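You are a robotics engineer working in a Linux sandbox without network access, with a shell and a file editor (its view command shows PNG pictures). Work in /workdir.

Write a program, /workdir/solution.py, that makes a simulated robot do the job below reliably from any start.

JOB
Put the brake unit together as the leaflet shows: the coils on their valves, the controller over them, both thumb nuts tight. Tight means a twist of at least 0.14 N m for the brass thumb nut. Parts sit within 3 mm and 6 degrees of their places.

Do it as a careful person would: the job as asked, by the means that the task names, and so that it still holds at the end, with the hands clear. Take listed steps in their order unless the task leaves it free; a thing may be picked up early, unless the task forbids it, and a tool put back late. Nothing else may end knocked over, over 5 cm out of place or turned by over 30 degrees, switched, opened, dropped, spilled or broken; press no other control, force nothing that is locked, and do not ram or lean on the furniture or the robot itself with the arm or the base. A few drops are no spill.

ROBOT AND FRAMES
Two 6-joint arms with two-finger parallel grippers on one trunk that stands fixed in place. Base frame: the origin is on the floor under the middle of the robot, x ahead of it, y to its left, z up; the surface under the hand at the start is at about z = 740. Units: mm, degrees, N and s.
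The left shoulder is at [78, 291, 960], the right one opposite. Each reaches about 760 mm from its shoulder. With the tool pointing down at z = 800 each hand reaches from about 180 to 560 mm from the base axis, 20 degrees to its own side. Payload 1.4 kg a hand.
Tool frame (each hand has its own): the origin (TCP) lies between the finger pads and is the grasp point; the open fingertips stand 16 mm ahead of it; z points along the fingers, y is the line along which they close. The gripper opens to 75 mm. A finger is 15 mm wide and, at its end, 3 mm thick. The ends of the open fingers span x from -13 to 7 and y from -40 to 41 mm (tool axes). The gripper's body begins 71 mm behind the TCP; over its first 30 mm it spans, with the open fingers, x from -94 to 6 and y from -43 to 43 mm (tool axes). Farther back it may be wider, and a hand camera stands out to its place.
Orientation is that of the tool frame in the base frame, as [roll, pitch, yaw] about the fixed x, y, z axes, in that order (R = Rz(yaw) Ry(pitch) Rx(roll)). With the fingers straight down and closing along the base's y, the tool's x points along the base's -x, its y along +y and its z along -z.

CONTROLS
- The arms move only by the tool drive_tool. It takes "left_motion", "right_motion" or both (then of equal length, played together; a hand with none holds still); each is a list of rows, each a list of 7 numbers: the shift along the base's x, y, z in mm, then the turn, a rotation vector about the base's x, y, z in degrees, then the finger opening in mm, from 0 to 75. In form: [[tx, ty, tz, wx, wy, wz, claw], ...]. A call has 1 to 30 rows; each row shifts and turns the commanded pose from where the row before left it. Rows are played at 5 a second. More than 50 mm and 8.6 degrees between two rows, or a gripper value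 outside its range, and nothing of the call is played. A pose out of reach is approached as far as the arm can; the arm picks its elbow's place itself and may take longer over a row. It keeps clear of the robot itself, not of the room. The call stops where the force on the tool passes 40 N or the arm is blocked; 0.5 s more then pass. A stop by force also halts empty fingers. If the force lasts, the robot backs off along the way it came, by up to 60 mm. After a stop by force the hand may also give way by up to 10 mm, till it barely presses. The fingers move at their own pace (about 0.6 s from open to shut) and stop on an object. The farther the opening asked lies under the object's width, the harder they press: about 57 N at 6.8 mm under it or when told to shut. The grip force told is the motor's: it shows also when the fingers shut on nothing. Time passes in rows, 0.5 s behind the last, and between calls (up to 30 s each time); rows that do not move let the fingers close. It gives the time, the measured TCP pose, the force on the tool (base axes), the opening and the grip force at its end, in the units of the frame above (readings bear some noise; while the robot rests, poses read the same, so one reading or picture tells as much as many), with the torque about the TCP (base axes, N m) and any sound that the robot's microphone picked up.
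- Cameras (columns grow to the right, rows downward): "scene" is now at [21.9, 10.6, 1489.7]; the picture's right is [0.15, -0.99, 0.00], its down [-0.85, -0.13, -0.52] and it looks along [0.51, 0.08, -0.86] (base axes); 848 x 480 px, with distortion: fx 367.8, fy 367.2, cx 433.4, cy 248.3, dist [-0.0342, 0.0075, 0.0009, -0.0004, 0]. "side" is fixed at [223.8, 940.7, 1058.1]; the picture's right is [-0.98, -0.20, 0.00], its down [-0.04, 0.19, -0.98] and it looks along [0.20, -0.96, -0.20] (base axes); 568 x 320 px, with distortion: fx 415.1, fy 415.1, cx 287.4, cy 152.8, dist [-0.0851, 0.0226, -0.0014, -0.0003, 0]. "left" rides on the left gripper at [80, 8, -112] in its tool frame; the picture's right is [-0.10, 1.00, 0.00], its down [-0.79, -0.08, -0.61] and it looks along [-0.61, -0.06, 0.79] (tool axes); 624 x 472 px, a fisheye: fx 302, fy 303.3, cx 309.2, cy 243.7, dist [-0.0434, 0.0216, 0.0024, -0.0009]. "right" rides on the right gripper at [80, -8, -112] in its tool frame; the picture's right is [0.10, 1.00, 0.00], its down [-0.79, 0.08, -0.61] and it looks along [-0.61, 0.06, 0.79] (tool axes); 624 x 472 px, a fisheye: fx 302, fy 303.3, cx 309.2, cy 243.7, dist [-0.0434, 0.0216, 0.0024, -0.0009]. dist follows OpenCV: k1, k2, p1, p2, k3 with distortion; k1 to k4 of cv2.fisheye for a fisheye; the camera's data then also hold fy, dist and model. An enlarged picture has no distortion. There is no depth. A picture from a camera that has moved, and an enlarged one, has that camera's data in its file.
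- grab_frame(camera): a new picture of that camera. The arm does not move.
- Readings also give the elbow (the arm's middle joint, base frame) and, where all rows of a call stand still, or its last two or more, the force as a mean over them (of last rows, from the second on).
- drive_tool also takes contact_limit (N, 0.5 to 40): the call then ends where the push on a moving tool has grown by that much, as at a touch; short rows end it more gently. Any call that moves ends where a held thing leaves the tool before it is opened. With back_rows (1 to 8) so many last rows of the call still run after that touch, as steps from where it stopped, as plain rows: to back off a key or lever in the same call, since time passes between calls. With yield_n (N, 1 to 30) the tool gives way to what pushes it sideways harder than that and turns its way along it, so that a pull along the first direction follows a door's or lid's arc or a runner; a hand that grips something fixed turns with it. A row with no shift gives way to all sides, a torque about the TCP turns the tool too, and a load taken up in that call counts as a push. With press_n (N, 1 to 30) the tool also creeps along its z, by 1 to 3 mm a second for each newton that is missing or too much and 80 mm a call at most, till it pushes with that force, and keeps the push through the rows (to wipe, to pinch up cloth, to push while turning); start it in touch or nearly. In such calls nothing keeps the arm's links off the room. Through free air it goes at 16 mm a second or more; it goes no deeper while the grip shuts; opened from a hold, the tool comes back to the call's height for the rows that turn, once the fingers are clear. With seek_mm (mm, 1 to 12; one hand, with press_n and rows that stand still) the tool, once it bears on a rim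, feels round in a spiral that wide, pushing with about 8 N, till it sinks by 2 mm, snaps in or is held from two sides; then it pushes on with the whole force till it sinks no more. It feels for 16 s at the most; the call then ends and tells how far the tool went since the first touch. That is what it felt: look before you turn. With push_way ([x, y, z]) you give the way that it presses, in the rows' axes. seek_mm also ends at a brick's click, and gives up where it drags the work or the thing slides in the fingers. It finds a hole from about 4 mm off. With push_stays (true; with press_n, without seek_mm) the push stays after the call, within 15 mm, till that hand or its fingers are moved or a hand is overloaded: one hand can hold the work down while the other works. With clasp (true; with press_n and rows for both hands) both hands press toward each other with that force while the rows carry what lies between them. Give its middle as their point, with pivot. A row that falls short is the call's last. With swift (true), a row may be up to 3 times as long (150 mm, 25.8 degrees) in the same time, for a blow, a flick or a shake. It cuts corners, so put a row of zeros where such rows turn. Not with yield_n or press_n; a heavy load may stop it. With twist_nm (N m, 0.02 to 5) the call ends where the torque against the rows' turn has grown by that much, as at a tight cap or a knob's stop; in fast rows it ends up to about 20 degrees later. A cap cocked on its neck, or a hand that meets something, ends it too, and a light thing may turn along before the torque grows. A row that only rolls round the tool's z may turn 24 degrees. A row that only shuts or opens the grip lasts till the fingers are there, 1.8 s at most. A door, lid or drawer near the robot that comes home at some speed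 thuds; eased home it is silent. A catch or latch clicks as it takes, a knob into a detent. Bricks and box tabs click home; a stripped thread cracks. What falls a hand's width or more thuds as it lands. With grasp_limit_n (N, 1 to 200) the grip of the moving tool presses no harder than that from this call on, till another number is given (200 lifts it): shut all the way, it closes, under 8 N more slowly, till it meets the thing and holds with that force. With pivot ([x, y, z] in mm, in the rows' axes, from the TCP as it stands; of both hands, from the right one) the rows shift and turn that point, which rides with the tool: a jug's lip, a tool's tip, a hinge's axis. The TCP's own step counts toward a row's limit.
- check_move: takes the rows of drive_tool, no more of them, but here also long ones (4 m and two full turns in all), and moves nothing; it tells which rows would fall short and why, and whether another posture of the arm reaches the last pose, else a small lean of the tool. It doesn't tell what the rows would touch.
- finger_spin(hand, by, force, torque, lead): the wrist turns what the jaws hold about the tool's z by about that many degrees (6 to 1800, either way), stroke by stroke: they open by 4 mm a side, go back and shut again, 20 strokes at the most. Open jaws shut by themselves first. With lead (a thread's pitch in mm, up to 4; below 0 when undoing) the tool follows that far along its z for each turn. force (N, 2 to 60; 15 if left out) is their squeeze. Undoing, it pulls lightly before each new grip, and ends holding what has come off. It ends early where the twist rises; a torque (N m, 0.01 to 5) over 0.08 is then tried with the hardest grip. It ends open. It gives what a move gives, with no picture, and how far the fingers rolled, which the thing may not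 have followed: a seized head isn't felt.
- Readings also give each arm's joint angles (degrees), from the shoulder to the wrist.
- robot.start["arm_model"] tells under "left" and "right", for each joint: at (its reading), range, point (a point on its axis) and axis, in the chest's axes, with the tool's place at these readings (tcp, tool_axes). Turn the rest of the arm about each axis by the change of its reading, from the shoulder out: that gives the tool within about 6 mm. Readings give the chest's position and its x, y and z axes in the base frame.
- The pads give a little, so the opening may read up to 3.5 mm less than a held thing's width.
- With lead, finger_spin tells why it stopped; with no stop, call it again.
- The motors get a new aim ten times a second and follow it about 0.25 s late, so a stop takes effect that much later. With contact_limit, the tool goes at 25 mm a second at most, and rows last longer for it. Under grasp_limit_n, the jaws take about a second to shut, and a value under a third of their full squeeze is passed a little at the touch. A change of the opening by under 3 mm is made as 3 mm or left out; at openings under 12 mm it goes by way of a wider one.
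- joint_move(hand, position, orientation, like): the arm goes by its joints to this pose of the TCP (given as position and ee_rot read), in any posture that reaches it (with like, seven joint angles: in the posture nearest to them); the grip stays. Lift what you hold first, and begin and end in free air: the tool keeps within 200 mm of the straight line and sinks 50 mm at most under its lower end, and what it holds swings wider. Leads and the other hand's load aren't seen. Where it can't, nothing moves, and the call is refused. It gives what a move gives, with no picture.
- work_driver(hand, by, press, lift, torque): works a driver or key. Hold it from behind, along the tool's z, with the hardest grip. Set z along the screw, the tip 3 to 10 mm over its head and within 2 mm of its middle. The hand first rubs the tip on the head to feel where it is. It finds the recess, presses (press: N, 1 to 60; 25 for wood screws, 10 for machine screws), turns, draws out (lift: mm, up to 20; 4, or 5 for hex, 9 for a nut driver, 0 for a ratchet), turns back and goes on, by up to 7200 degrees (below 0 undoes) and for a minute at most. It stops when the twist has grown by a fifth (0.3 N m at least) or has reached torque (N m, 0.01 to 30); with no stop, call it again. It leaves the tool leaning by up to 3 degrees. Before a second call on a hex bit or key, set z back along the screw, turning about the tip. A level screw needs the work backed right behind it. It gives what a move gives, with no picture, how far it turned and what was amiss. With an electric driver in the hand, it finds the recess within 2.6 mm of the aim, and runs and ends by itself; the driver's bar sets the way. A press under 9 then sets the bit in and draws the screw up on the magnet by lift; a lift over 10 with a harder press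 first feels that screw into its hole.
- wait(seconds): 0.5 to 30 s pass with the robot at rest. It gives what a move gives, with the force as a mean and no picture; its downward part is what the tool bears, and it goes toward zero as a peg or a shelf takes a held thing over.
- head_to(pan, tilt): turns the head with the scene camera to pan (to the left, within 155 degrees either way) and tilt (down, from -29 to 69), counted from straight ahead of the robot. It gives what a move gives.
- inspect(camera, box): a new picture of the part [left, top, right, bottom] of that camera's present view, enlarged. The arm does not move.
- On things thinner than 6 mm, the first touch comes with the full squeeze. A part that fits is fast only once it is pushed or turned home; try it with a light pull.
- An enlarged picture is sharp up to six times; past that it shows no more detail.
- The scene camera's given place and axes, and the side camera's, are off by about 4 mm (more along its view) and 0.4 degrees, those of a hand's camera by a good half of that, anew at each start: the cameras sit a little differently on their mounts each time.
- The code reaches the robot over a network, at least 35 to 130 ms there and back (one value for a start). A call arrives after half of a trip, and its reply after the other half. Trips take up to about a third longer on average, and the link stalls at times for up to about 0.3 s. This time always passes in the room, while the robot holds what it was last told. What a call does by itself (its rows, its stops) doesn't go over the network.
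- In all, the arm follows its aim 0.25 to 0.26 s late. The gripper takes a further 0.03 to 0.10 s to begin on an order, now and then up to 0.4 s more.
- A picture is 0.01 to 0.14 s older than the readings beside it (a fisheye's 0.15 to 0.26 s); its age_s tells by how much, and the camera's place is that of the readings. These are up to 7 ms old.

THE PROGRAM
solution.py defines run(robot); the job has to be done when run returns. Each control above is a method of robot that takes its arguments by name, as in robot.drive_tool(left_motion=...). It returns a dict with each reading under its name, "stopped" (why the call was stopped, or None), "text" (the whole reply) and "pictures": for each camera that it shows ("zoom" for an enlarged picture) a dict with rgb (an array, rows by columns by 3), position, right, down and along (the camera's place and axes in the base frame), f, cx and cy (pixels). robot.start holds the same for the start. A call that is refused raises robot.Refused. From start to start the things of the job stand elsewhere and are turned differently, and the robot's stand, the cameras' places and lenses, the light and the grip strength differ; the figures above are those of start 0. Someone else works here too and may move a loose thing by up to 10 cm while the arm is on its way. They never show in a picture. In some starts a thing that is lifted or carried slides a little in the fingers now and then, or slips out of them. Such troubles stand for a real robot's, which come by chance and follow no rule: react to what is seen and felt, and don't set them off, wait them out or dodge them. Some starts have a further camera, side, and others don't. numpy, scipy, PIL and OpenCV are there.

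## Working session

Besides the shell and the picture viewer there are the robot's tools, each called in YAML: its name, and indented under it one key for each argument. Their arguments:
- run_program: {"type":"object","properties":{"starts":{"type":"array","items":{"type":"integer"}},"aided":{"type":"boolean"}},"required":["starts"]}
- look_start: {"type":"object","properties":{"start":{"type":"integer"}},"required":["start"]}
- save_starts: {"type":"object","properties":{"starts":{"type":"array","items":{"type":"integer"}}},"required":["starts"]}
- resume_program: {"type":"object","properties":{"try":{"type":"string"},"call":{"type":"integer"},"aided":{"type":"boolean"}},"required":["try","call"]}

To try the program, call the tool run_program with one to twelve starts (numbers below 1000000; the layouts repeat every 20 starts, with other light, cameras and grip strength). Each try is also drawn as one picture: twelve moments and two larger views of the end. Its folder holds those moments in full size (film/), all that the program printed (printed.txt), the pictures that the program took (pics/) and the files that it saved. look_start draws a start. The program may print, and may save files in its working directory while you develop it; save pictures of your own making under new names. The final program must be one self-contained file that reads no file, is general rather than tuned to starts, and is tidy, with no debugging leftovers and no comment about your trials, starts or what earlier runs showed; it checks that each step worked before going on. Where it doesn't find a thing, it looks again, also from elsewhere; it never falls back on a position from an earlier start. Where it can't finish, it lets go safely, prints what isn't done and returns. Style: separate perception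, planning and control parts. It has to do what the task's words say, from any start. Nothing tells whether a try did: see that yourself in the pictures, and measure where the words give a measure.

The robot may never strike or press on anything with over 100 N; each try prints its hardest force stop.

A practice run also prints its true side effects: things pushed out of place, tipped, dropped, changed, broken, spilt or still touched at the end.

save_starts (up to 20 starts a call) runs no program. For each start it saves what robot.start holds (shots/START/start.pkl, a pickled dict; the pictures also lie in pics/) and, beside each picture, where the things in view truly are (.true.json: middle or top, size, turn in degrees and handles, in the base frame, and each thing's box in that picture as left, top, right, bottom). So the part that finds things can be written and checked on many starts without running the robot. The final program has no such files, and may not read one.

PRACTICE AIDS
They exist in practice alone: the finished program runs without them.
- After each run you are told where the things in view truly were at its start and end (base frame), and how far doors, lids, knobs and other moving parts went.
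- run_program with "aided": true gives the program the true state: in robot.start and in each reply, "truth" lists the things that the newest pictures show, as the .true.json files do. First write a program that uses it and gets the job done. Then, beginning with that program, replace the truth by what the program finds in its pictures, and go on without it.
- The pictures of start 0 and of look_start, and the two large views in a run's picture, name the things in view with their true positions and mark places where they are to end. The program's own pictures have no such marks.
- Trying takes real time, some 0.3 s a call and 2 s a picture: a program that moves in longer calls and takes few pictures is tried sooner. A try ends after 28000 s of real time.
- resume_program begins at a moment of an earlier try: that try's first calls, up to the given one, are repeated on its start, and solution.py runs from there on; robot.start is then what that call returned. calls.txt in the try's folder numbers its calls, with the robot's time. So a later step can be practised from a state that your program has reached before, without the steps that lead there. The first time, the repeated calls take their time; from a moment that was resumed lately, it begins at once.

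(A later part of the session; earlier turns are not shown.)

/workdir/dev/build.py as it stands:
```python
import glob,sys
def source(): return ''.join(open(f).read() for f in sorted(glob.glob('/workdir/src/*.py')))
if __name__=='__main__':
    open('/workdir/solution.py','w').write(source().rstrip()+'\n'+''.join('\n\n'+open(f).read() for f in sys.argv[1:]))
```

run_program:
  starts: [125,135,136,137,138,139,120,121,122,123,126,127]

```text
start 125: the program ran to its end; ended at 1337 s after 890 calls; force stops 0; side effects: none; picture: runs/027_start125/film.png
truly, at the start (base frame, mm): yellow valve coil middle [533.0, 124.0, 759.0], turned -161.0 degrees; yellow valve coil middle [383.0, 143.0, 751.0], turned 6.0 degrees; yellow valve coil middle [486.0, 347.0, 751.0], turned 14.0 degrees; blue valve coil middle [430.0, 201.0, 759.0], turned 125.0 degrees; blue valve coil middle [660.0, 146.0, 751.0], turned 126.0 degrees; blue valve coil middle [412.0, 77.0, 759.0], turned -88.0 degrees; brake controller middle [599.0, -136.0, 772.0], turned -172.0 degrees; brass thumb nut middle [480.0, -171.0, 755.0], turned -167.0 degrees; brass thumb nut middle [311.0, -227.0, 747.0], turned -85.0 degrees; brake valve block middle [522.0, 10.0, 791.0], turned -90.0 degrees; short blue kit board middle [505.0, 10.0, 748.0], turned -90.0 degrees
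truly, at the end (base frame, mm): yellow valve coil middle [515.0, 40.0, 805.0], turned -177.0 degrees; yellow valve coil middle [515.0, -20.0, 805.0], turned -54.0 degrees; yellow valve coil middle [515.0, 10.0, 805.0], turned -48.0 degrees; blue valve coil middle [476.0, -20.0, 805.0], turned 71.0 degrees; blue valve coil middle [475.0, 40.0, 805.0], turned 96.0 degrees; blue valve coil middle [475.0, 10.0, 805.0], turned -103.0 degrees; brake controller middle [494.0, 10.0, 818.0], turned -90.0 degrees; brass thumb nut middle [470.0, -42.0, 833.0], turned -58.0 degrees; brass thumb nut middle [528.0, 62.0, 833.0], turned 70.0 degrees; return label middle [500.0, 760.0, 815.0], turned -90.0 degrees
Trying again: the thumb nut slipped out of the fingers.
A thumb nut is tight, at a twist of 0.34 N m.
A thumb nut is tight, at a twist of 0.53 N m.
The brake unit is assembled, and both nuts are tight.

start 135: the program ran to its end; ended at 1254 s after 842 calls; force stops 0; side effects: none; picture: runs/027_start135/film.png
truly, at the start (base frame, mm): yellow valve coil middle [653.0, 117.0, 751.0], turned 101.0 degrees; yellow valve coil middle [451.0, 203.0, 759.0], turned -122.0 degrees; yellow valve coil middle [418.0, 312.0, 759.0], turned -55.0 degrees; blue valve coil middle [550.0, 411.0, 750.0], turned 6.0 degrees; blue valve coil middle [595.0, 267.0, 759.0], turned 15.0 degrees; blue valve coil middle [381.0, 177.0, 754.0], turned -20.0 degrees; brake controller middle [588.0, -113.0, 772.0], turned -113.0 degrees; brass thumb nut middle [427.0, -87.0, 755.0], turned 113.0 degrees; brass thumb nut middle [302.0, -45.0, 747.0], turned 144.0 degrees; brake valve block middle [522.0, 110.0, 791.0], turned -90.0 degrees; short blue kit board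 middle [505.0, 110.0, 748.0], turned -90.0 degrees; blue t-shirt middle [658.0, -391.0, 784.0], its own corners (two of the hem, then the upper outer ends) [[650.0, -298.0, 743.0], [677.0, -402.0, 742.0], [529.0, -311.0, 752.0], [717.0, -323.0, 741.0]], the middle of its top edge [626.0, -502.0, 744.0], 12% lying open
truly, at the end (base frame, mm): yellow valve coil middle [516.0, 140.0, 805.0], turned -144.0 degrees; yellow valve coil middle [515.0, 80.0, 805.0], turned -104.0 degrees; yellow valve coil middle [515.0, 110.0, 805.0], turned -99.0 degrees; blue valve coil middle [476.0, 140.0, 805.0], turned -128.0 degrees; blue valve coil middle [475.0, 80.0, 805.0], turned -75.0 degrees; blue valve coil middle [475.0, 110.0, 805.0], turned -55.0 degrees; brake controller middle [495.0, 109.0, 818.0], turned -90.0 degrees; brass thumb nut middle [470.0, 58.0, 833.0], turned -173.0 degrees; brass thumb nut middle [528.0, 162.0, 833.0], turned -114.0 degrees
A thumb nut is tight, at a twist of 0.50 N m.
A thumb nut is tight, at a twist of 0.30 N m.
The brake unit is assembled, and both nuts are tight.

start 136: the program ran to its end; ended at 1397 s after 909 calls; force stops 0; side effects: none; picture: runs/027_start136/film.png
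truly, at the start (base frame, mm): yellow valve coil middle [636.0, 125.0, 751.0], turned -126.0 degrees; yellow valve coil middle [439.0, 227.0, 759.0], turned -122.0 degrees; yellow valve coil middle [411.0, 285.0, 759.0], turned -100.0 degrees; blue valve coil middle [502.0, 364.0, 750.0], turned -174.0 degrees; blue valve coil middle [637.0, 247.0, 751.0], turned -125.0 degrees; blue valve coil middle [411.0, 163.0, 759.0], turned 57.0 degrees; brake controller middle [501.0, -110.0, 772.0], turned 103.0 degrees; brass thumb nut middle [319.0, -99.0, 747.0], turned -47.0 degrees; brass thumb nut middle [413.0, -98.0, 755.0], turned 85.0 degrees; blue t-shirt middle [658.0, -442.0, 784.0], its own corners (two of the hem, then the upper outer ends) [[650.0, -348.0, 743.0], [677.0, -452.0, 742.0], [529.0, -361.0, 752.0], [717.0, -373.0, 741.0]], the middle of its top edge [626.0, -552.0, 744.0], 12% lying open
truly, at the end (base frame, mm): yellow valve coil middle [516.0, 89.0, 805.0], turned -61.0 degrees; yellow valve coil middle [516.0, 29.0, 805.0], turned -167.0 degrees; yellow valve coil middle [515.0, 59.0, 805.0], turned -131.0 degrees; blue valve coil middle [475.0, 89.0, 805.0], turned -56.0 degrees; blue valve coil middle [476.0, 29.0, 805.0], turned 160.0 degrees; blue valve coil middle [476.0, 59.0, 805.0], turned 26.0 degrees; brake controller middle [495.0, 60.0, 818.0], turned -90.0 degrees; brass thumb nut middle [528.0, 111.0, 833.0], turned 50.0 degrees; brass thumb nut middle [470.0, 7.0, 833.0], turned 164.0 degrees
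Trying again: the controller has been moved.
A thumb nut is tight, at a twist of 0.49 N m.
A thumb nut is tight, at a twist of 0.34 N m.
The brake unit is assembled, and both nuts are tight.

start 137: the program ran to its end; ended at 1364 s after 925 calls; force stops 0; side effects: none; picture: runs/027_start137/film.png
truly, at the start (base frame, mm): yellow valve coil middle [658.0, -81.0, 751.0], turned -105.0 degrees; yellow valve coil middle [382.0, 113.0, 751.0], turned -88.0 degrees; yellow valve coil middle [380.0, 15.0, 751.0], turned 117.0 degrees; blue valve coil middle [547.0, 266.0, 751.0], turned -129.0 degrees; blue valve coil middle [659.0, 129.0, 751.0], turned -12.0 degrees; blue valve coil middle [417.0, 290.0, 751.0], turned 85.0 degrees; brake controller middle [521.0, -195.0, 772.0], turned 76.0 degrees; brass thumb nut middle [441.0, -328.0, 751.0], turned 7.0 degrees; brass thumb nut middle [336.0, -254.0, 747.0], turned 146.0 degrees; brake valve block middle [522.0, -40.0, 791.0], turned -90.0 degrees; short blue kit board middle [505.0, -40.0, 748.0], turned -90.0 degrees; return label middle [500.0, 710.0, 815.0], turned -90.0 degrees; label feeder middle [526.0, 710.0, 777.0], turned -90.0 degrees
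truly, at the end (base frame, mm): yellow valve coil middle [516.0, -10.0, 805.0], turned -64.0 degrees; yellow valve coil middle [515.0, -70.0, 805.0], turned -24.0 degrees; yellow valve coil middle [515.0, -41.0, 805.0], turned 166.0 degrees; blue valve coil middle [476.0, -70.0, 805.0], turned -159.0 degrees; blue valve coil middle [476.0, -10.0, 805.0], turned -44.0 degrees; blue valve coil middle [476.0, -41.0, 805.0], turned 24.0 degrees; brake controller middle [495.0, -40.0, 818.0], turned -91.0 degrees; brass thumb nut middle [529.0, 11.0, 833.0], turned -149.0 degrees; brass thumb nut middle [470.0, -92.0, 833.0], turned -120.0 degrees; return label middle [500.0, 710.0, 815.0], turned -90.0 degrees; label feeder middle [526.0, 710.0, 777.0], turned -90.0 degrees
Trying again: the left hand does not see what it came for.
A thumb nut is tight, at a twist of 0.33 N m.
A thumb nut is tight, at a twist of 0.30 N m.
The brake unit is assembled, and both nuts are tight.

start 138: the program ran to its end; ended at 1402 s after 901 calls; force stops 0; side effects: none; picture: runs/027_start138/film.png
truly, at the start (base frame, mm): yellow valve coil middle [648.0, 85.0, 751.0], turned -56.0 degrees; yellow valve coil middle [558.0, 361.0, 750.0], turned 169.0 degrees; yellow valve coil middle [381.0, 204.0, 751.0], turned -9.0 degrees; blue valve coil middle [487.0, 398.0, 751.0], turned 168.0 degrees; blue valve coil middle [556.0, 273.0, 759.0], turned 77.0 degrees; blue valve coil middle [414.0, 334.0, 759.0], turned 132.0 degrees; brake controller middle [607.0, -146.0, 772.0], turned 111.0 degrees; brass thumb nut middle [480.0, -210.0, 755.0], turned 177.0 degrees; brass thumb nut middle [358.0, -110.0, 747.0], turned 53.0 degrees; brake valve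 block middle [522.0, 60.0, 791.0], turned -90.0 degrees; short blue kit board middle [505.0, 60.0, 748.0], turned -90.0 degrees; return label middle [500.0, 810.0, 815.0], turned -90.0 degrees
truly, at the end (base frame, mm): yellow valve coil middle [514.0, 30.0, 805.0], turned -57.0 degrees; yellow valve coil middle [515.0, 90.0, 805.0], turned -97.0 degrees; yellow valve coil middle [514.0, 60.0, 805.0], turned -53.0 degrees; blue valve coil middle [475.0, 60.0, 805.0], turned 106.0 degrees; blue valve coil middle [475.0, 90.0, 805.0], turned 28.0 degrees; blue valve coil middle [474.0, 30.0, 805.0], turned 38.0 degrees; brake controller middle [494.0, 60.0, 818.0], turned -91.0 degrees; brass thumb nut middle [469.0, 8.0, 833.0], turned -122.0 degrees; brass thumb nut middle [528.0, 112.0, 833.0], turned 134.0 degrees
A thumb nut is tight, at a twist of 0.43 N m.
A thumb nut is tight, at a twist of 0.41 N m.
The brake unit is assembled, and both nuts are tight.

start 139: the program ran to its end; ended at 1349 s after 866 calls; force stops 0; side effects: none; picture: runs/027_start139/film.png
truly, at the start (base frame, mm): yellow valve coil middle [658.0, 145.0, 751.0], turned -49.0 degrees; yellow valve coil middle [436.0, 184.0, 759.0], turned -67.0 degrees; yellow valve coil middle [354.0, 153.0, 751.0], turned -115.0 degrees; blue valve coil middle [435.0, 309.0, 751.0], turned 72.0 degrees; blue valve coil middle [674.0, 204.0, 751.0], turned 111.0 degrees; blue valve coil middle [415.0, 69.0, 759.0], turned -104.0 degrees; brake controller middle [537.0, -175.0, 772.0], turned -90.0 degrees; brass thumb nut middle [458.0, -177.0, 755.0], turned -118.0 degrees; brass thumb nut middle [399.0, -199.0, 755.0], turned -30.0 degrees; return label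 middle [500.0, 760.0, 815.0], turned -90.0 degrees; blue t-shirt middle [658.0, -491.0, 784.0], its own corners (two of the hem, then the upper outer ends) [[650.0, -398.0, 743.0], [677.0, -502.0, 742.0], [529.0, -411.0, 752.0], [717.0, -423.0, 741.0]], the middle of its top edge [626.0, -602.0, 744.0], 12% lying open; label feeder middle [526.0, 760.0, 777.0], turned -90.0 degrees
truly, at the end (base frame, mm): yellow valve coil middle [515.0, 40.0, 805.0], turned -29.0 degrees; yellow valve coil middle [515.0, -20.0, 805.0], turned -108.0 degrees; yellow valve coil middle [514.0, 9.0, 805.0], turned -129.0 degrees; blue valve coil middle [474.0, 40.0, 805.0], turned 96.0 degrees; blue valve coil middle [475.0, -20.0, 805.0], turned 37.0 degrees; blue valve coil middle [474.0, 10.0, 805.0], turned -133.0 degrees; brake controller middle [494.0, 10.0, 818.0], turned -90.0 degrees; brass thumb nut middle [470.0, -42.0, 833.0], turned -22.0 degrees; brass thumb nut middle [528.0, 62.0, 833.0], turned 54.0 degrees; return label middle [500.0, 760.0, 815.0], turned -90.0 degrees
A thumb nut is tight, at a twist of 0.51 N m.
A thumb nut is tight, at a twist of 0.39 N m.
The brake unit is assembled, and both nuts are tight.

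start 120: the program ran to its end; ended at 1307 s after 879 calls; force stops 0; side effects: none; picture: runs/027_start120/film.png
truly, at the start (base frame, mm): yellow valve coil middle [650.0, 179.0, 751.0], turned 103.0 degrees; yellow valve coil middle [553.0, 387.0, 751.0], turned -135.0 degrees; yellow valve coil middle [382.0, 211.0, 751.0], turned -4.0 degrees; blue valve coil middle [367.0, 154.0, 751.0], turned -25.0 degrees; blue valve coil middle [510.0, 255.0, 759.0], turned -177.0 degrees; blue valve coil middle [450.0, 309.0, 759.0], turned 16.0 degrees; brake controller middle [591.0, -102.0, 772.0], turned 142.0 degrees; brass thumb nut middle [428.0, -208.0, 755.0], turned 53.0 degrees; brass thumb nut middle [322.0, -124.0, 747.0], turned 28.0 degrees; brake valve block middle [522.0, 60.0, 791.0], turned -90.0 degrees; short blue kit board middle [505.0, 60.0, 748.0], turned -90.0 degrees
truly, at the end (base frame, mm): yellow valve coil middle [515.0, 30.0, 805.0], turned 82.0 degrees; yellow valve coil middle [515.0, 90.0, 805.0], turned -91.0 degrees; yellow valve coil middle [515.0, 60.0, 805.0], turned -34.0 degrees; blue valve coil middle [475.0, 60.0, 805.0], turned -39.0 degrees; blue valve coil middle [475.0, 31.0, 805.0], turned 92.0 degrees; blue valve coil middle [476.0, 90.0, 805.0], turned -44.0 degrees; brake controller middle [494.0, 61.0, 818.0], turned -90.0 degrees; brass thumb nut middle [470.0, 8.0, 833.0], turned 110.0 degrees; brass thumb nut middle [528.0, 112.0, 833.0], turned 110.0 degrees
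Trying again: the yellow coil slipped out of the fingers.
Trying again: the left hand does not see what it came for.
A thumb nut is tight, at a twist of 0.29 N m.
A thumb nut is tight, at a twist of 0.57 N m.
The brake unit is assembled, and both nuts are tight.

start 121: the program ran to its end; ended at 1442 s after 842 calls; force stops 0; side effects: none; picture: runs/027_start121/film.png
truly, at the start (base frame, mm): yellow valve coil middle [582.0, 207.0, 759.0], turned 6.0 degrees; yellow valve coil middle [552.0, 434.0, 751.0], turned 84.0 degrees; yellow valve coil middle [478.0, 426.0, 751.0], turned -98.0 degrees; blue valve coil middle [396.0, 261.0, 759.0], turned -96.0 degrees; blue valve coil middle [677.0, 320.0, 751.0], turned 118.0 degrees; blue valve coil middle [407.0, 370.0, 759.0], turned -87.0 degrees; brake controller middle [619.0, -66.0, 772.0], turned 79.0 degrees; brass thumb nut middle [478.0, -60.0, 755.0], turned -115.0 degrees; brass thumb nut middle [404.0, -164.0, 755.0], turned 95.0 degrees; brake valve block middle [522.0, 110.0, 791.0], turned -90.0 degrees; short blue kit board middle [505.0, 110.0, 748.0], turned -90.0 degrees; blue t-shirt middle [658.0, -392.0, 784.0], its own corners (two of the hem, then the upper outer ends) [[650.0, -298.0, 743.0], [677.0, -402.0, 742.0], [529.0, -311.0, 752.0], [717.0, -323.0, 741.0]], the middle of its top edge [626.0, -502.0, 744.0], 12% lying open
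truly, at the end (base frame, mm): yellow valve coil middle [515.0, 140.0, 805.0], turned 45.0 degrees; yellow valve coil middle [515.0, 80.0, 805.0], turned 37.0 degrees; yellow valve coil middle [514.0, 110.0, 805.0], turned -161.0 degrees; blue valve coil middle [474.0, 80.0, 805.0], turned 171.0 degrees; blue valve coil middle [475.0, 141.0, 805.0], turned 55.0 degrees; blue valve coil middle [475.0, 110.0, 805.0], turned -151.0 degrees; brake controller middle [495.0, 111.0, 818.0], turned -90.0 degrees; brass thumb nut middle [528.0, 162.0, 833.0], turned -28.0 degrees; brass thumb nut middle [469.0, 59.0, 833.0], turned 142.0 degrees
A thumb nut is tight, at a twist of 0.34 N m.
A thumb nut is tight, at a twist of 0.35 N m.
The brake unit is assembled, and both nuts are tight.

start 122: the program ran to its end; ended at 1425 s after 886 calls; force stops 0; side effects: none; picture: runs/027_start122/film.png
truly, at the start (base frame, mm): yellow valve coil middle [613.0, 276.0, 759.0], turned 81.0 degrees; yellow valve coil middle [459.0, 451.0, 751.0], turned 150.0 degrees; yellow valve coil middle [514.0, 414.0, 751.0], turned 18.0 degrees; blue valve coil middle [471.0, 211.0, 759.0], turned 6.0 degrees; blue valve coil middle [581.0, 230.0, 759.0], turned -116.0 degrees; blue valve coil middle [372.0, 354.0, 750.0], turned 81.0 degrees; brake controller middle [592.0, -51.0, 772.0], turned -58.0 degrees; brass thumb nut middle [440.0, -258.0, 747.0], turned -31.0 degrees; brass thumb nut middle [330.0, -139.0, 747.0], turned 167.0 degrees; brake valve block middle [522.0, 110.0, 791.0], turned -90.0 degrees; short blue kit board middle [505.0, 110.0, 748.0], turned -90.0 degrees
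truly, at the end (base frame, mm): yellow valve coil middle [514.0, 81.0, 805.0], turned 13.0 degrees; yellow valve coil middle [514.0, 111.0, 805.0], turned 98.0 degrees; yellow valve coil middle [515.0, 141.0, 805.0], turned -128.0 degrees; blue valve coil middle [474.0, 82.0, 805.0], turned -142.0 degrees; blue valve coil middle [475.0, 111.0, 805.0], turned -158.0 degrees; blue valve coil middle [475.0, 141.0, 805.0], turned -83.0 degrees; brake controller middle [495.0, 111.0, 818.0], turned -90.0 degrees; brass thumb nut middle [469.0, 59.0, 833.0], turned 50.0 degrees; brass thumb nut middle [528.0, 163.0, 833.0], turned -80.0 degrees
A thumb nut is tight, at a twist of 0.42 N m.
A thumb nut is tight, at a twist of 0.49 N m.
The brake unit is assembled, and both nuts are tight.

start 123: the program ran to its end; ended at 1916 s after 1010 calls; force stops 0; side effects: none; picture: runs/027_start123/film.png
truly, at the start (base frame, mm): yellow valve coil middle [510.0, 132.0, 759.0], turned -60.0 degrees; yellow valve coil middle [449.0, 76.0, 759.0], turned 149.0 degrees; yellow valve coil middle [540.0, 212.0, 751.0], turned 63.0 degrees; blue valve coil middle [441.0, 24.0, 759.0], turned 74.0 degrees; blue valve coil middle [638.0, 51.0, 751.0], turned -111.0 degrees; blue valve coil middle [431.0, 249.0, 751.0], turned -70.0 degrees; brake controller middle [624.0, -298.0, 772.0], turned 7.0 degrees; brass thumb nut middle [305.0, -259.0, 747.0], turned 148.0 degrees; brass thumb nut middle [482.0, -333.0, 755.0], turned 71.0 degrees; brake valve block middle [522.0, -90.0, 791.0], turned -90.0 degrees; short blue kit board middle [505.0, -90.0, 748.0], turned -90.0 degrees; return label middle [500.0, 660.0, 815.0], turned -90.0 degrees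; label feeder middle [526.0, 660.0, 777.0], turned -90.0 degrees
truly, at the end (base frame, mm): yellow valve coil middle [514.0, -120.0, 805.0], turned -103.0 degrees; yellow valve coil middle [515.0, -90.0, 805.0], turned 135.0 degrees; yellow valve coil middle [515.0, -60.0, 805.0], turned 109.0 degrees; blue valve coil middle [475.0, -89.0, 805.0], turned 70.0 degrees; blue valve coil middle [475.0, -59.0, 805.0], turned -138.0 degrees; blue valve coil middle [475.0, -119.0, 805.0], turned -128.0 degrees; brake controller middle [495.0, -89.0, 818.0], turned -90.0 degrees; brass thumb nut middle [470.0, -141.0, 833.0], turned -129.0 degrees; brass thumb nut middle [528.0, -38.0, 833.0], turned 148.0 degrees; return label middle [500.0, 660.0, 815.0], turned -90.0 degrees; label feeder middle [526.0, 660.0, 777.0], turned -90.0 degrees; brake valve block middle [522.0, -90.0, 791.0], turned -90.0 degrees
Trying again: the right hand does not see what it came for.
Trying again: the controller could not be lined up with its place.
A thumb nut is tight, at a twist of 0.29 N m.
A thumb nut is tight, at a twist of 0.31 N m.
The brake unit is assembled, and both nuts are tight.

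start 126: the program ran to its end; ended at 1446 s after 998 calls; force stops 0; side effects: none; picture: runs/027_start126/film.png
truly, at the start (base frame, mm): yellow valve coil middle [648.0, 16.0, 751.0], turned -126.0 degrees; yellow valve coil middle [383.0, 98.0, 754.0], turned -158.0 degrees; yellow valve coil middle [541.0, 227.0, 751.0], turned 143.0 degrees; blue valve coil middle [381.0, 15.0, 754.0], turned -141.0 degrees; blue valve coil middle [638.0, 88.0, 750.0], turned 90.0 degrees; blue valve coil middle [438.0, 157.0, 759.0], turned -7.0 degrees; brake controller middle [576.0, -302.0, 772.0], turned -114.0 degrees; brass thumb nut middle [447.0, -418.0, 747.0], turned 33.0 degrees; brass thumb nut middle [387.0, -229.0, 749.0], turned -63.0 degrees; brake valve block middle [522.0, -90.0, 791.0], turned -90.0 degrees; short blue kit board middle [505.0, -90.0, 748.0], turned -90.0 degrees
truly, at the end (base frame, mm): yellow valve coil middle [515.0, -60.0, 805.0], turned -67.0 degrees; yellow valve coil middle [514.0, -119.0, 805.0], turned -113.0 degrees; yellow valve coil middle [515.0, -89.0, 805.0], turned 98.0 degrees; blue valve coil middle [474.0, -89.0, 805.0], turned -158.0 degrees; blue valve coil middle [475.0, -60.0, 805.0], turned 173.0 degrees; blue valve coil middle [474.0, -119.0, 805.0], turned 11.0 degrees; brake controller middle [495.0, -89.0, 818.0], turned -90.0 degrees; brass thumb nut middle [528.0, -38.0, 833.0], turned 127.0 degrees; brass thumb nut middle [469.0, -141.0, 833.0], turned 16.0 degrees; return label middle [500.0, 660.0, 815.0], turned -90.0 degrees; label feeder middle [526.0, 660.0, 777.0], turned -90.0 degrees; brake valve block middle [522.0, -89.0, 791.0], turned -90.0 degrees
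Trying again: the blue coil does not lie as it seemed to.
A thumb nut is tight, at a twist of 0.40 N m.
A thumb nut is tight, at a twist of 0.36 N m.
The brake unit is assembled, and both nuts are tight.

start 127: the program ran to its end; ended at 1245 s after 813 calls; force stops 0; side effects: none; picture: runs/027_start127/film.png
truly, at the start (base frame, mm): yellow valve coil middle [571.0, 201.0, 759.0], turned -164.0 degrees; yellow valve coil middle [549.0, 339.0, 751.0], turned 54.0 degrees; yellow valve coil middle [446.0, 318.0, 750.0], turned -179.0 degrees; blue valve coil middle [326.0, 76.0, 751.0], turned 145.0 degrees; blue valve coil middle [663.0, -53.0, 751.0], turned 152.0 degrees; blue valve coil middle [511.0, 237.0, 759.0], turned -90.0 degrees; brake controller middle [507.0, -170.0, 772.0], turned 149.0 degrees; brass thumb nut middle [269.0, -180.0, 747.0], turned -148.0 degrees; brass thumb nut middle [386.0, -152.0, 749.0], turned -8.0 degrees; brake valve block middle [522.0, 10.0, 791.0], turned -90.0 degrees; short blue kit board middle [505.0, 10.0, 748.0], turned -90.0 degrees; return label middle [500.0, 760.0, 815.0], turned -90.0 degrees; label feeder middle [526.0, 760.0, 777.0], turned -90.0 degrees
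truly, at the end (base frame, mm): yellow valve coil middle [515.0, -20.0, 805.0], turned 151.0 degrees; yellow valve coil middle [515.0, 10.0, 805.0], turned 11.0 degrees; yellow valve coil middle [515.0, 41.0, 805.0], turned -75.0 degrees; blue valve coil middle [475.0, 10.0, 805.0], turned 146.0 degrees; blue valve coil middle [663.0, -53.0, 751.0], turned 152.0 degrees; blue valve coil middle [475.0, -20.0, 805.0], turned -179.0 degrees; brake controller middle [507.0, -170.0, 772.0], turned 149.0 degrees; brass thumb nut middle [269.0, -180.0, 747.0], turned -148.0 degrees; brass thumb nut middle [386.0, -152.0, 749.0], turned -8.0 degrees; return label middle [500.0, 760.0, 815.0], turned -90.0 degrees
Trying again: the right hand does not see what it came for.
Trying again: the right arm does not reach that far.
Trying again: the right arm does not reach that far.
Trying again: the right arm does not reach that far.
Trying again: the right arm does not reach that far.
Trying again: the right arm does not reach that far.
Trying again: the right arm does not reach that far.
Trying again: the right arm does not reach that far.
Trying again: the right arm does not reach that far.
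Trying again: the right arm does not reach that far.
Trying again: the right arm does not reach that far.
Trying again: the right arm does not reach that far.
Trying again: the right arm does not reach that far.
Trying again: the right arm does not reach that far.
Trying again: the right arm does not reach that far.
Trying again: the right arm does not reach that far.
Trying again: the right arm does not reach that far.
Trying again: the right arm does not reach that far.
Trying again: the right arm does not reach that far.
Trying again: the right arm does not reach that far.
Trying again: the right arm does not reach that far.
Trying again: the right arm does not reach that far.
Trying again: the right arm does not reach that far.
Trying again: the right arm does not reach that far.
Trying again: the right arm does not reach that far.
Trying again: the right arm does not reach that far.
Trying again: the right arm does not reach that far.
Trying again: the right arm does not reach that far.
Trying again: the right arm does not reach that far.
Trying again: the right arm does not reach that far.
Trying again: the right arm does not reach that far.
Trying again: the right arm does not reach that far.
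Trying again: the right arm does not reach that far.
Trying again: the right arm does not reach that far.
Trying again: the right arm does not reach that far.
Trying again: the right arm does not reach that far.
Trying again: the right arm does not reach that far.
Trying again: the right arm does not reach that far.
Trying again: the right arm does not reach that far.
Giving up: too many steps went wrong.
Not done: blue coil, controller, thumb nut, thumb nut.
```

```bash
cd /workdir; cp -r src /tmp/src_027; ls runs/027_start127; sed -n '255,300p' runs/027_start127/calls.txt | cut -c1-200; cat dev/dbg.py | head -120
```

```text
calls.txt
film
film.png
pics
printed.txt
solution.py
255 356.4 s drive_tool
256 357.9 s drive_tool
257 358.0 s inspect
258 359.7 s drive_tool
259 359.8 s inspect
260 362.1 s drive_tool
261 363.4 s drive_tool
262 364.6 s drive_tool
263 364.7 s inspect
264 370.5 s drive_tool
265 370.6 s inspect
266 371.1 s inspect
267 374.6 s drive_tool
268 374.7 s inspect
269 375.2 s inspect
270 377.4 s drive_tool
271 378.4 s drive_tool
272 378.6 s inspect
273 379.1 s inspect
274 382.0 s drive_tool
275 382.1 s inspect
276 384.0 s drive_tool
277 385.4 s drive_tool
278 386.6 s drive_tool
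279 387.8 s drive_tool
280 392.5 s drive_tool
281 392.6 s inspect
282 393.2 s inspect
283 393.6 s inspect
284 394.2 s inspect
285 394.7 s inspect
286 395.2 s inspect
287 395.7 s inspect
288 396.3 s inspect
289 401.4 s drive_tool
290 401.5 s inspect
291 406.6 s drive_tool
292 407.9 s drive_tool
293 409.1 s drive_tool
294 410.1 s drive_tool
295 415.0 s drive_tool
296 415.1 s inspect
297 415.8 s inspect
298 416.1 s inspect
299 416.7 s inspect
300 417.2 s inspect
# ---- dev-only logging ----
import pickle,time,sys,builtins,re
np.set_printoptions(precision=1,suppress=True,linewidth=200)
COUNT=[0];SAVE=True;LOG=open('log.txt','w',buffering=1);CALLS=[0];T0=time.time()
def log(*a): builtins.print(*a,file=LOG)
def print(*a): log('!!',*a);builtins.print(*a)
def overlay(view,bodies,text='',others=()):
    im=np.clip(view.rgb,0,255).astype(np.uint8)[:,:,::-1].copy()
    for b in bodies:
        _,px,_=visible_edges(view,b,4/view.scale(place_of(b.pose)),others)
        for p in px:
            x,y=int(round(p[0])),int(round(p[1]))
            if 0<=x<im.shape[1] and 0<=y<im.shape[0]: im[y,x]=(255,0,255) if b is bodies[0] else (255,255,0)
    for i,t in enumerate(text.split('\n')): cv2.putText(im,t,(2,im.shape[0]-8-18*i),0,0.6,(255,255,255),1,cv2.LINE_AA)
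    return im
def name_of(solids): return 'block' if solids[0] is BLOCK[0] else next((k for k,v in SHAPES.items() if v is solids),'lid')
def dump(view,n,**k):
    pickle.dump(dict(rgb=cv2.imencode('.png',np.clip(view.rgb,0,255).astype(np.uint8))[1],f=view.f,centre=view.centre,pose=view.pose,blockers=[(b.solids[0].corners[0,1]*-2,b.pose) for b in view.blockers[:1]],**k),open('v%03d.pkl'%n,'wb'))
_locate=locate
def locate(view,solids,guesses,reach,others=(),**k):
    t=time.time();f=_locate(view,solids,guesses,reach,others,**k);g=guesses[0];COUNT[0]+=1
    if sys._getframe(1).f_code.co_name=='find': log('  rival %d sup %.2f w %.0f'%(COUNT[0],f.support,f.weight));return f
    log('  #%d'%COUNT[0],name_of(solids),'r%g sup %.2f col %.1f doubt %.2f w %.0f'%(reach,f.support,f.colour,f.doubt,f.weight),'d',place_of(f.pose)-place_of(g),'rot',turn_vector(f.pose[:3,:3]@g[:3,:3].T),'%.1fs'%(time.time()-t))
    if SAVE:
        cv2.imwrite('o%03d.jpg'%COUNT[0],overlay(view,[Body(solids,f.pose)],'%d %s %.2f'%(COUNT[0],name_of(solids),f.support),others=others))
        if f.support<0.7 or SAVE=='all':
            dump(view,COUNT[0],name=name_of(solids),solids=pickle.dumps([(type(s).__name__,vars(s)) for s in solids]),ncoils=(len(solids)-len(BLOCK))//len(SHAPES['blue']),guesses=guesses,reach=reach,others=[(name_of(o.solids),o.pose) for o in others],fit=f.pose,k=k)
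    return f
_note=Hand.note
def note(s,r): s.r=r;_note(s,r)
Hand.note=note
_move=Hand.move
def move(s,poses,*a,**k):
    ok=False
    try: ok=_move(s,poses,*a,**k);return ok
    finally:
        r=s.r;f=sys._getframe(1);who=f.f_code.co_name+'<'+f.f_back.f_code.co_name
        log('   ',s.side[0],who,'c%d t%.0f'%(CALLS[0],r['time_s']),place_of(s.pose),'lag',s.lag,turn_vector(s.pose[:3,:3]@s.command[:3,:3].T),'F',np.array(s.force),'M',np.round(np.array(s.moment)*100),'gap',s.gap,r[s.side+'_grip_force'],*[l for l in r['text'].split('\n') if re.search('sound|hear|crack|thud|click|microph',l)],'' if ok else 'NOT OK '+str(r['stopped'] or r['text'][-400:].replace('\n',' | ')))
Hand.move=move
def kind(n): return 'yellow' if 'yellow' in n else 'blue' if 'blue valve' in n else 'nut' if 'nut' in n else 'controller' if 'contr' in n else 'block' if 'block' in n else 'other'
def after(owner,name,fn):
    old=getattr(owner,name)
    def new(*a,**k):
        t=time.time();r=old(*a,**k)
        try: fn(r,time.time()-t,*a)
        except Exception as e: log('LOGGER',name,repr(e))
        return r
    setattr(owner,name,new)
def tilt_of(p): return '%.0f'%angle_between(axis_of(p),Z)
NS=[0]
def on_survey(sc,dt,*a):
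    NS[0]+=1;pickle.dump(dict(block=sc.block,filled=[SEATS.index(s) for s in sc.filled],loose=[(p.kind,p.pose) for p in sc.loose],clutter=dict(vars(sc.clutter))),open('scene%02d.pkl'%NS[0],'wb'))
    log('== SURVEY %d c%d %.0fs (real %.0f) filled'%(NS[0],CALLS[0],dt,time.time()-T0),[SEATS.index(s) for s in sc.filled],'lacking',[sc.lacking(k) for k in SHAPES],'block',place_of(sc.block),*['%s%s/%s'%(p.kind[0],np.int32(place_of(p.pose)),tilt_of(p.pose)) for p in sc.loose])
after(Scout,'survey',on_survey)
def on_plan(p,dt,*a):
    if p.grip: log('== PLAN %.0fs cost %.1f'%(dt,p.cost),p.grip.kind,p.grip.side,'tilt',p.grip.tilt,'w',p.grip.width,place_of(p.start),tilt_of(p.start),*(['angle',p.angle] if isinstance(p,Stroke) else ['->',place_of(p.goal),tilt_of(p.goal),'SEAT' if p.seat else 'RELAY']))
after(Planner,'next_transfer',on_plan);after(Planner,'screwing',on_plan)
after(Hand,'start_camera',lambda r,dt,h: log('mount',h.side,h.mount_error))
after(Hand,'check_load',lambda r,dt,h,*a: log('     held at',place_of(inverse(h.grip.tool)),'axis',axis_of(inverse(h.grip.tool))*57.3))
after(Fitting,'look',lambda r,dt,f,*a: log('     OFFSET %.1f %.1f'%f.offset(),place_of(inverse(f.landmark.pose@f.seat)@f.hand.load.pose),swing_between(f.landmark.pose@f.seat,f.hand.load.pose)))
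after(Screwing,'look',lambda r,dt,s,end,*a: log('     NUT end',end,'height %.2f'%s.height,'tool miss',place_of(inverse(s.nut_at(end)@s.grip.tool)@s.hand.pose),'ends differ',place_of(s.ends[1].pose@s.seat)-place_of(s.ends[0].pose@s.seat)))
after(Screwing,'feel',lambda r,dt,s,*a: log('     TWISTS',np.int32(np.round(np.array(r)*100))))
class Counting:
    def __init__(s,robot): s._r=robot
    def __getattr__(s,n):
        v=getattr(s._r,n)
        if n in('start','Refused'): return v
        def call(*a,**k): CALLS[0]+=1;return v(*a,**k)
        return call
_run=run
PRE=[]
_init=Job.__init__
def init(s,robot):
    _init(s,robot);JOB.append(s)
    if robot.start['time_s']>5:
        s.scout.scene.filled=SEATS[:PRE[0]] if PRE else []
        for h in s.hands.values():
            if h.pose[2,3]<900: h.move([],max(h.gap+10,40));h.move([raised(h.command,60)],pace=15)
JOB=[];Job.__init__=init
def run(robot): _run(Counting(robot));log('== END real %.0f'%(time.time()-T0))
```

View /workdir/runs/027_start127/film.png

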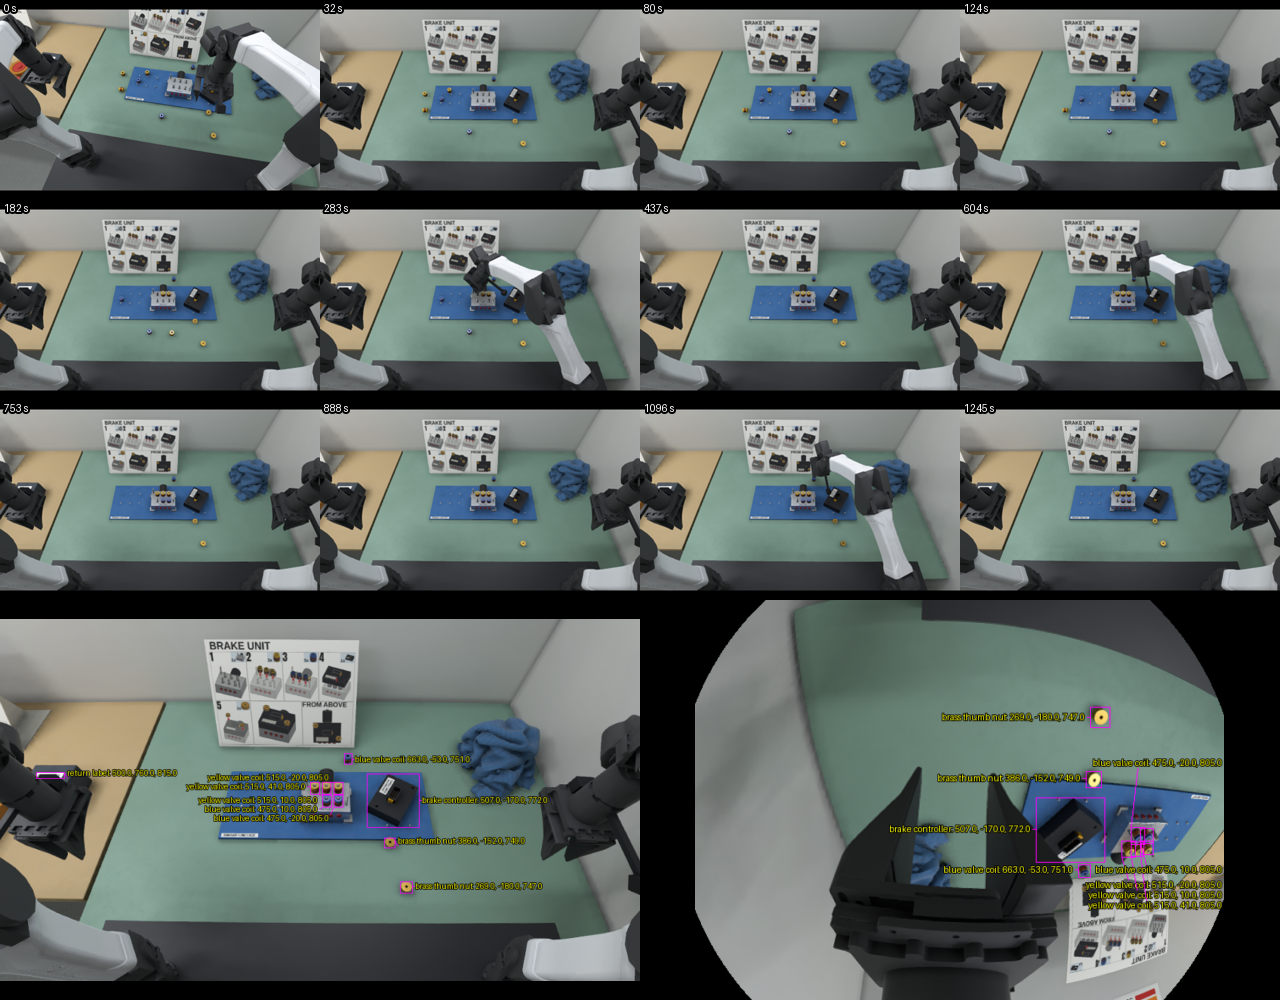

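```bash
cd /workdir; echo "MOST_STEPS=3" > dev/few.py; python3 dev/build.py dev/dbg.py dev/few.py; tail -2 solution.py
```

```text
MOST_STEPS=3
```

resume_program:
  try: "027_start127"
  call: 280

```text
start 127: the program ran to its end; ended at 480 s after 61 calls; force stops 0; side effects: none; picture: runs/028_start127/film.png
truly, at the start (base frame, mm): yellow valve coil middle [571.0, 201.0, 759.0], turned -164.0 degrees; yellow valve coil middle [549.0, 339.0, 751.0], turned 54.0 degrees; yellow valve coil middle [446.0, 318.0, 750.0], turned -179.0 degrees; blue valve coil middle [326.0, 76.0, 751.0], turned 145.0 degrees; blue valve coil middle [663.0, -53.0, 751.0], turned 152.0 degrees; blue valve coil middle [511.0, 237.0, 759.0], turned -90.0 degrees; brake controller middle [507.0, -170.0, 772.0], turned 149.0 degrees; brass thumb nut middle [269.0, -180.0, 747.0], turned -148.0 degrees; brass thumb nut middle [386.0, -152.0, 749.0], turned -8.0 degrees; brake valve block middle [522.0, 10.0, 791.0], turned -90.0 degrees; short blue kit board middle [505.0, 10.0, 748.0], turned -90.0 degrees; return label middle [500.0, 760.0, 815.0], turned -90.0 degrees; label feeder middle [526.0, 760.0, 777.0], turned -90.0 degrees
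truly, at the end (base frame, mm): yellow valve coil middle [515.0, -20.0, 805.0], turned 151.0 degrees; yellow valve coil middle [515.0, 10.0, 805.0], turned 11.0 degrees; yellow valve coil middle [515.0, 41.0, 805.0], turned -75.0 degrees; blue valve coil middle [475.0, 10.0, 805.0], turned 146.0 degrees; blue valve coil middle [663.0, -53.0, 751.0], turned 152.0 degrees; blue valve coil middle [475.0, -20.0, 805.0], turned -179.0 degrees; brake controller middle [507.0, -170.0, 772.0], turned 149.0 degrees; brass thumb nut middle [269.0, -180.0, 747.0], turned -148.0 degrees; brass thumb nut middle [386.0, -152.0, 749.0], turned -8.0 degrees; return label middle [500.0, 760.0, 815.0], turned -90.0 degrees
Trying again: the right arm does not reach that far.
Trying again: the right arm does not reach that far.
Trying again: the right arm does not reach that far.
Giving up: too many steps went wrong.
Not done: blue coil, controller, thumb nut, thumb nut.
```

```bash
cd /workdir; cut -c1-230 runs/028_start127/log.txt; grep -h "PLAN" -A7 runs/026_start107/log.txt | grep -A7 "blue right" | cut -c1-200 | head -30
```

```text
    l travel<carry_out c1 t394 [249.7 459.5 979.2] lag [-0.3 -0.5 -0.8] [-0.1  0.  -0.2] F [-1.2 -1.  -0.6] M [ 2. -2. -3.] gap 30.0 0.0 
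    l start_camera<new c3 t396 [249.9 460.3 979.7] lag [-0.1  0.3 -0.3] [-0.1 -0.1 -0. ] F [-1.  -0.4 -0.8] M [-1. -2. -3.] gap 59.9 0.1 
    l start_camera<new c5 t399 [249.3 459.9 979.4] lag [-0.7 -0.1 -0.6] [-0.1 -0.   0.1] F [-0.3  0.8 -0.2] M [-2. -1. -2.] gap 23.8 0.0 
mount left [ 0.7 -0.5  3.6]
    r travel<carry_out c7 t400 [ 250.3 -400.   980.9] lag [0.3 0.  0.9] [-0.  -0.2 -0.1] F [ 2.1 -0.2  0.6] M [-1.  0. -1.] gap 30.0 0.1 
    r start_camera<new c9 t402 [ 250.  -400.4  980.5] lag [ 0.  -0.4  0.5] [ 0.1  0.1 -0.2] F [-2.2  0.7 -1.5] M [2. 0. 0.] gap 59.9 0.1 
    r start_camera<new c11 t406 [ 249.4 -400.3  980.7] lag [-0.6 -0.3  0.7] [ 0.1  0.1 -0. ] F [-0.1  0.  -0.1] M [-3.  2.  3.] gap 23.8 0.0 
mount right [-1.2  1.   0.8]
  #1 block r20 sup 0.81 col 0.8 doubt 0.49 w 1072 d [-4.2 10.5  2.8] rot [ 0.1 -0.  -0.2] 0.9s
== SURVEY 1 c26 21s (real 170) filled [0, 1, 2, 3, 4] lacking [0, 0, 0, 0] block [487.4   3.2 796.8] c[ 499 -176  781]/0 n[ 260 -185  749]/0 n[ 377 -158  751]/16 b[655 -60 753]/0
== PLAN 0s cost 5.4 blue right tilt 36 w 22 [655.1 -60.4 753.8] 0 -> [467.5  33.3 807.8] 0 SEAT
    r travel<take c27 t425 [634.8 -66.8 819.6] lag [-3.3 -0.6  3.4] [-0.   0.2  0.3] F [ 0.  -0.1  2.3] M [-1.  4.  2.] gap 39.8 0.0 
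  #2 blue r28 sup 0.91 col 2.6 doubt 0.19 w 261 d [10.6  4.8 -9.1] rot [-2.8  1.5 -0.1] 0.2s
  rival 3 sup 0.61 w 77
    r correct<take c29 t429 [628.3 -68.8 789.5] lag [-2.   0.5  3.6] [0.3 0.1 0.2] F [3.5 2.7 0.5] M [ 2.  5. -2.] gap 39.8 0.1 
!! Trying again: the right arm does not reach that far.
    r release<let_go c30 t430 [628.1 -68.7 789.2] lag [-2.2  0.6  3.3] [0.2 0.  0.1] F [ 0.2 -0.2  1.4] M [ 2.  6. -1.] gap 39.8 0.1 
    r withdraw<let_go c31 t432 [627.9 -68.8 805.2] lag [-2.4  0.5 -2.7] [0.1 0.5 0.2] F [ 0.7  1.3 -2.5] M [4. 6. 1.] gap 39.8 0.1 
    r withdraw<let_go c32 t433 [626.9 -69.  820.7] lag [-1.2  1.2  0.8] [0.2 0.  0.1] F [ 4.9  2.3 -0.9] M [5. 2. 2.] gap 39.8 0.1 
    r travel<step c33 t437 [ 249.1 -399.6  981.2] lag [-0.9  0.4  1.2] [-0.5  0.2 -0.2] F [ 2.4 -1.1  1.5] M [-2. -4. -2.] gap 39.8 0.1 
== SURVEY 2 c40 7s (real 186) filled [0, 1, 2, 3, 4] lacking [0, 0, 0, 0] block [487.4   3.2 796.8] c[ 499 -176  781]/0 n[ 260 -185  749]/0 n[ 377 -158  751]/16 b[655 -60 753]/0
== PLAN 0s cost 8.4 blue right tilt 36 w 22 [655.1 -60.4 753.8] 0 -> [467.5  33.3 807.8] 0 SEAT
    r travel<take c41 t446 [635.  -66.4 817.1] lag [-3.1 -0.2  1. ] [-0.1  0.1  0.3] F [-4.1 -2.3  0.1] M [1. 1. 5.] gap 39.8 0.1 
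  #4 blue r28 sup 0.91 col 2.6 doubt 0.18 w 265 d [10.7  4.6 -9. ] rot [-2.7  1.6 -0. ] 0.3s
  rival 5 sup 0.61 w 80
    r correct<take c43 t450 [626.9 -69.  790.4] lag [-3.4  0.8  2. ] [0.1 0.2 0.1] F [ 0.5 -0.8  1.2] M [0. 4. 0.] gap 39.8 0.0 
!! Trying again: the right arm does not reach that far.
    r release<let_go c44 t451 [626.8 -69.  790.2] lag [-3.5  0.8  1.8] [0.  0.2 0.1] F [-0.9 -0.1  1.3] M [4. 3. 3.] gap 39.8 0.0 
    r withdraw<let_go c45 t453 [627. -70. 807.] lag [-3.3 -0.2 -3.4] [-0.   0.4  0.1] F [ 0.5 -0.3 -1.2] M [ 2. -1.  1.] gap 39.8 0.1 
    r withdraw<let_go c46 t454 [625.7 -70.4 821.6] lag [-2.4  0.3 -0.8] [0.1 0.2 0.1] F [ 6.4  2.2 -1.5] M [3. 0. 2.] gap 39.8 0.0 
    r travel<step c47 t458 [ 246.9 -400.1  980.2] lag [-3.1 -0.1  0.2] [-0.4  0.1 -0.3] F [-1.3  0.7 -0.9] M [-4.  3. -1.] gap 39.8 0.0 
== SURVEY 3 c54 8s (real 203) filled [0, 1, 2, 3, 4] lacking [0, 0, 0, 0] block [487.4   3.2 796.8] c[ 499 -176  782]/0 n[ 260 -185  749]/0 n[ 377 -158  751]/16 b[655 -60 753]/0
== PLAN 1s cost 11.4 blue right tilt 36 w 22 [655.1 -60.4 753.7] 0 -> [467.5  33.3 807.8] 0 SEAT
    r travel<take c55 t467 [635.9 -67.6 817. ] lag [-2.2 -1.4  0.9] [-0.2  0.1  0.3] F [ 4.9  2.  -1. ] M [2. 3. 5.] gap 39.8 0.0 
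  #6 blue r28 sup 0.92 col 2.5 doubt 0.18 w 266 d [  9.3   4.8 -10.2] rot [-2.8  1.6 -0.1] 0.3s
  rival 7 sup 0.61 w 77
    r correct<take c57 t472 [625.8 -69.1 789.5] lag [-2.3 -0.7  2.3] [-0.1  0.3  0.2] F [-1.5 -1.6  2.1] M [-4. 11.  3.] gap 39.8 0.0 
!! Trying again: the right arm does not reach that far.
    r release<let_go c58 t473 [625.6 -69.1 789.1] lag [-2.5 -0.7  1.9] [-0.1  0.3  0.2] F [0.1 0.3 1.1] M [-2.  4.  2.] gap 39.8 0.1 
    r withdraw<let_go c59 t474 [625.8 -68.7 806.7] lag [-2.3 -0.3 -2.5] [-0.1  0.5  0.2] F [ 0.3 -0.4 -1.3] M [-1. -2.  5.] gap 39.8 0.1 
    r withdraw<let_go c60 t475 [624.1 -69.7 819.4] lag [-1.8 -0.4 -1.8] [-0.1  0.2  0.2] F [ 2.2  0.9 -1.6] M [-1. -1.  4.] gap 39.8 0.0 
    r travel<step c61 t480 [ 249.6 -401.   979.8] lag [-0.4 -1.  -0.2] [-0.3  0.  -0.1] F [ 0.6 -0.2 -0.8] M [-1. -4.  1.] gap 39.8 0.1 
!! Giving up: too many steps went wrong.
!! Not done: blue coil, controller, thumb nut, thumb nut.
== END real 214
== PLAN 1s cost 2.3 blue right tilt 48 w 22 [656.1 -47.  754.6] 0 -> [468.2  45.1 808.9] 0 SEAT
    r travel<take c313 t460 [646.6 -50.  839.7] lag [-0.5 -0.5  0.8] [-0.1  0.2  0.2] F [-2.3 -0.8  1.1] M [-2.  0.  3.] gap 41.6 0.0 
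  #73 blue r28 sup 0.87 col 2.5 doubt 0.21 w 240 d [ 12.9  -9.6 -10.1] rot [-3.5  1.4 -0.1] 1.3s
  rival 74 sup 0.58 w 66
    r correct<take c315 t465 [660.1 -57.5 787.3] lag [-0.6  0.5  1. ] [0.3 0.4 0.3] F [-2.  -0.8  0.9] M [5. 8. 0.] gap 41.6 0.0 
    r correct<reach c316 t466 [659.6 -59.3 769.7] lag [-1.2 -0.3  0.6] [ 0.2  0.5 -0. ] F [-4.9 -1.6  0. ] M [ 3.  2. -1.] gap 41.6 0.1 
  #75 blue r6 sup 0.86 col 1.8 doubt 0.11 w 133 d [ 1.   3.5 -0.1] rot [ 0.3  0.  -0. ] 0.6s
    r correct<reach c318 t468 [660.9 -55.7 753.9] lag [-1.5 -1.   1.5] [-0.1  0.4 -0.2] F [-5.2 -3.1  2.8] M [0. 2. 1.] gap 41.6 0.1 
```

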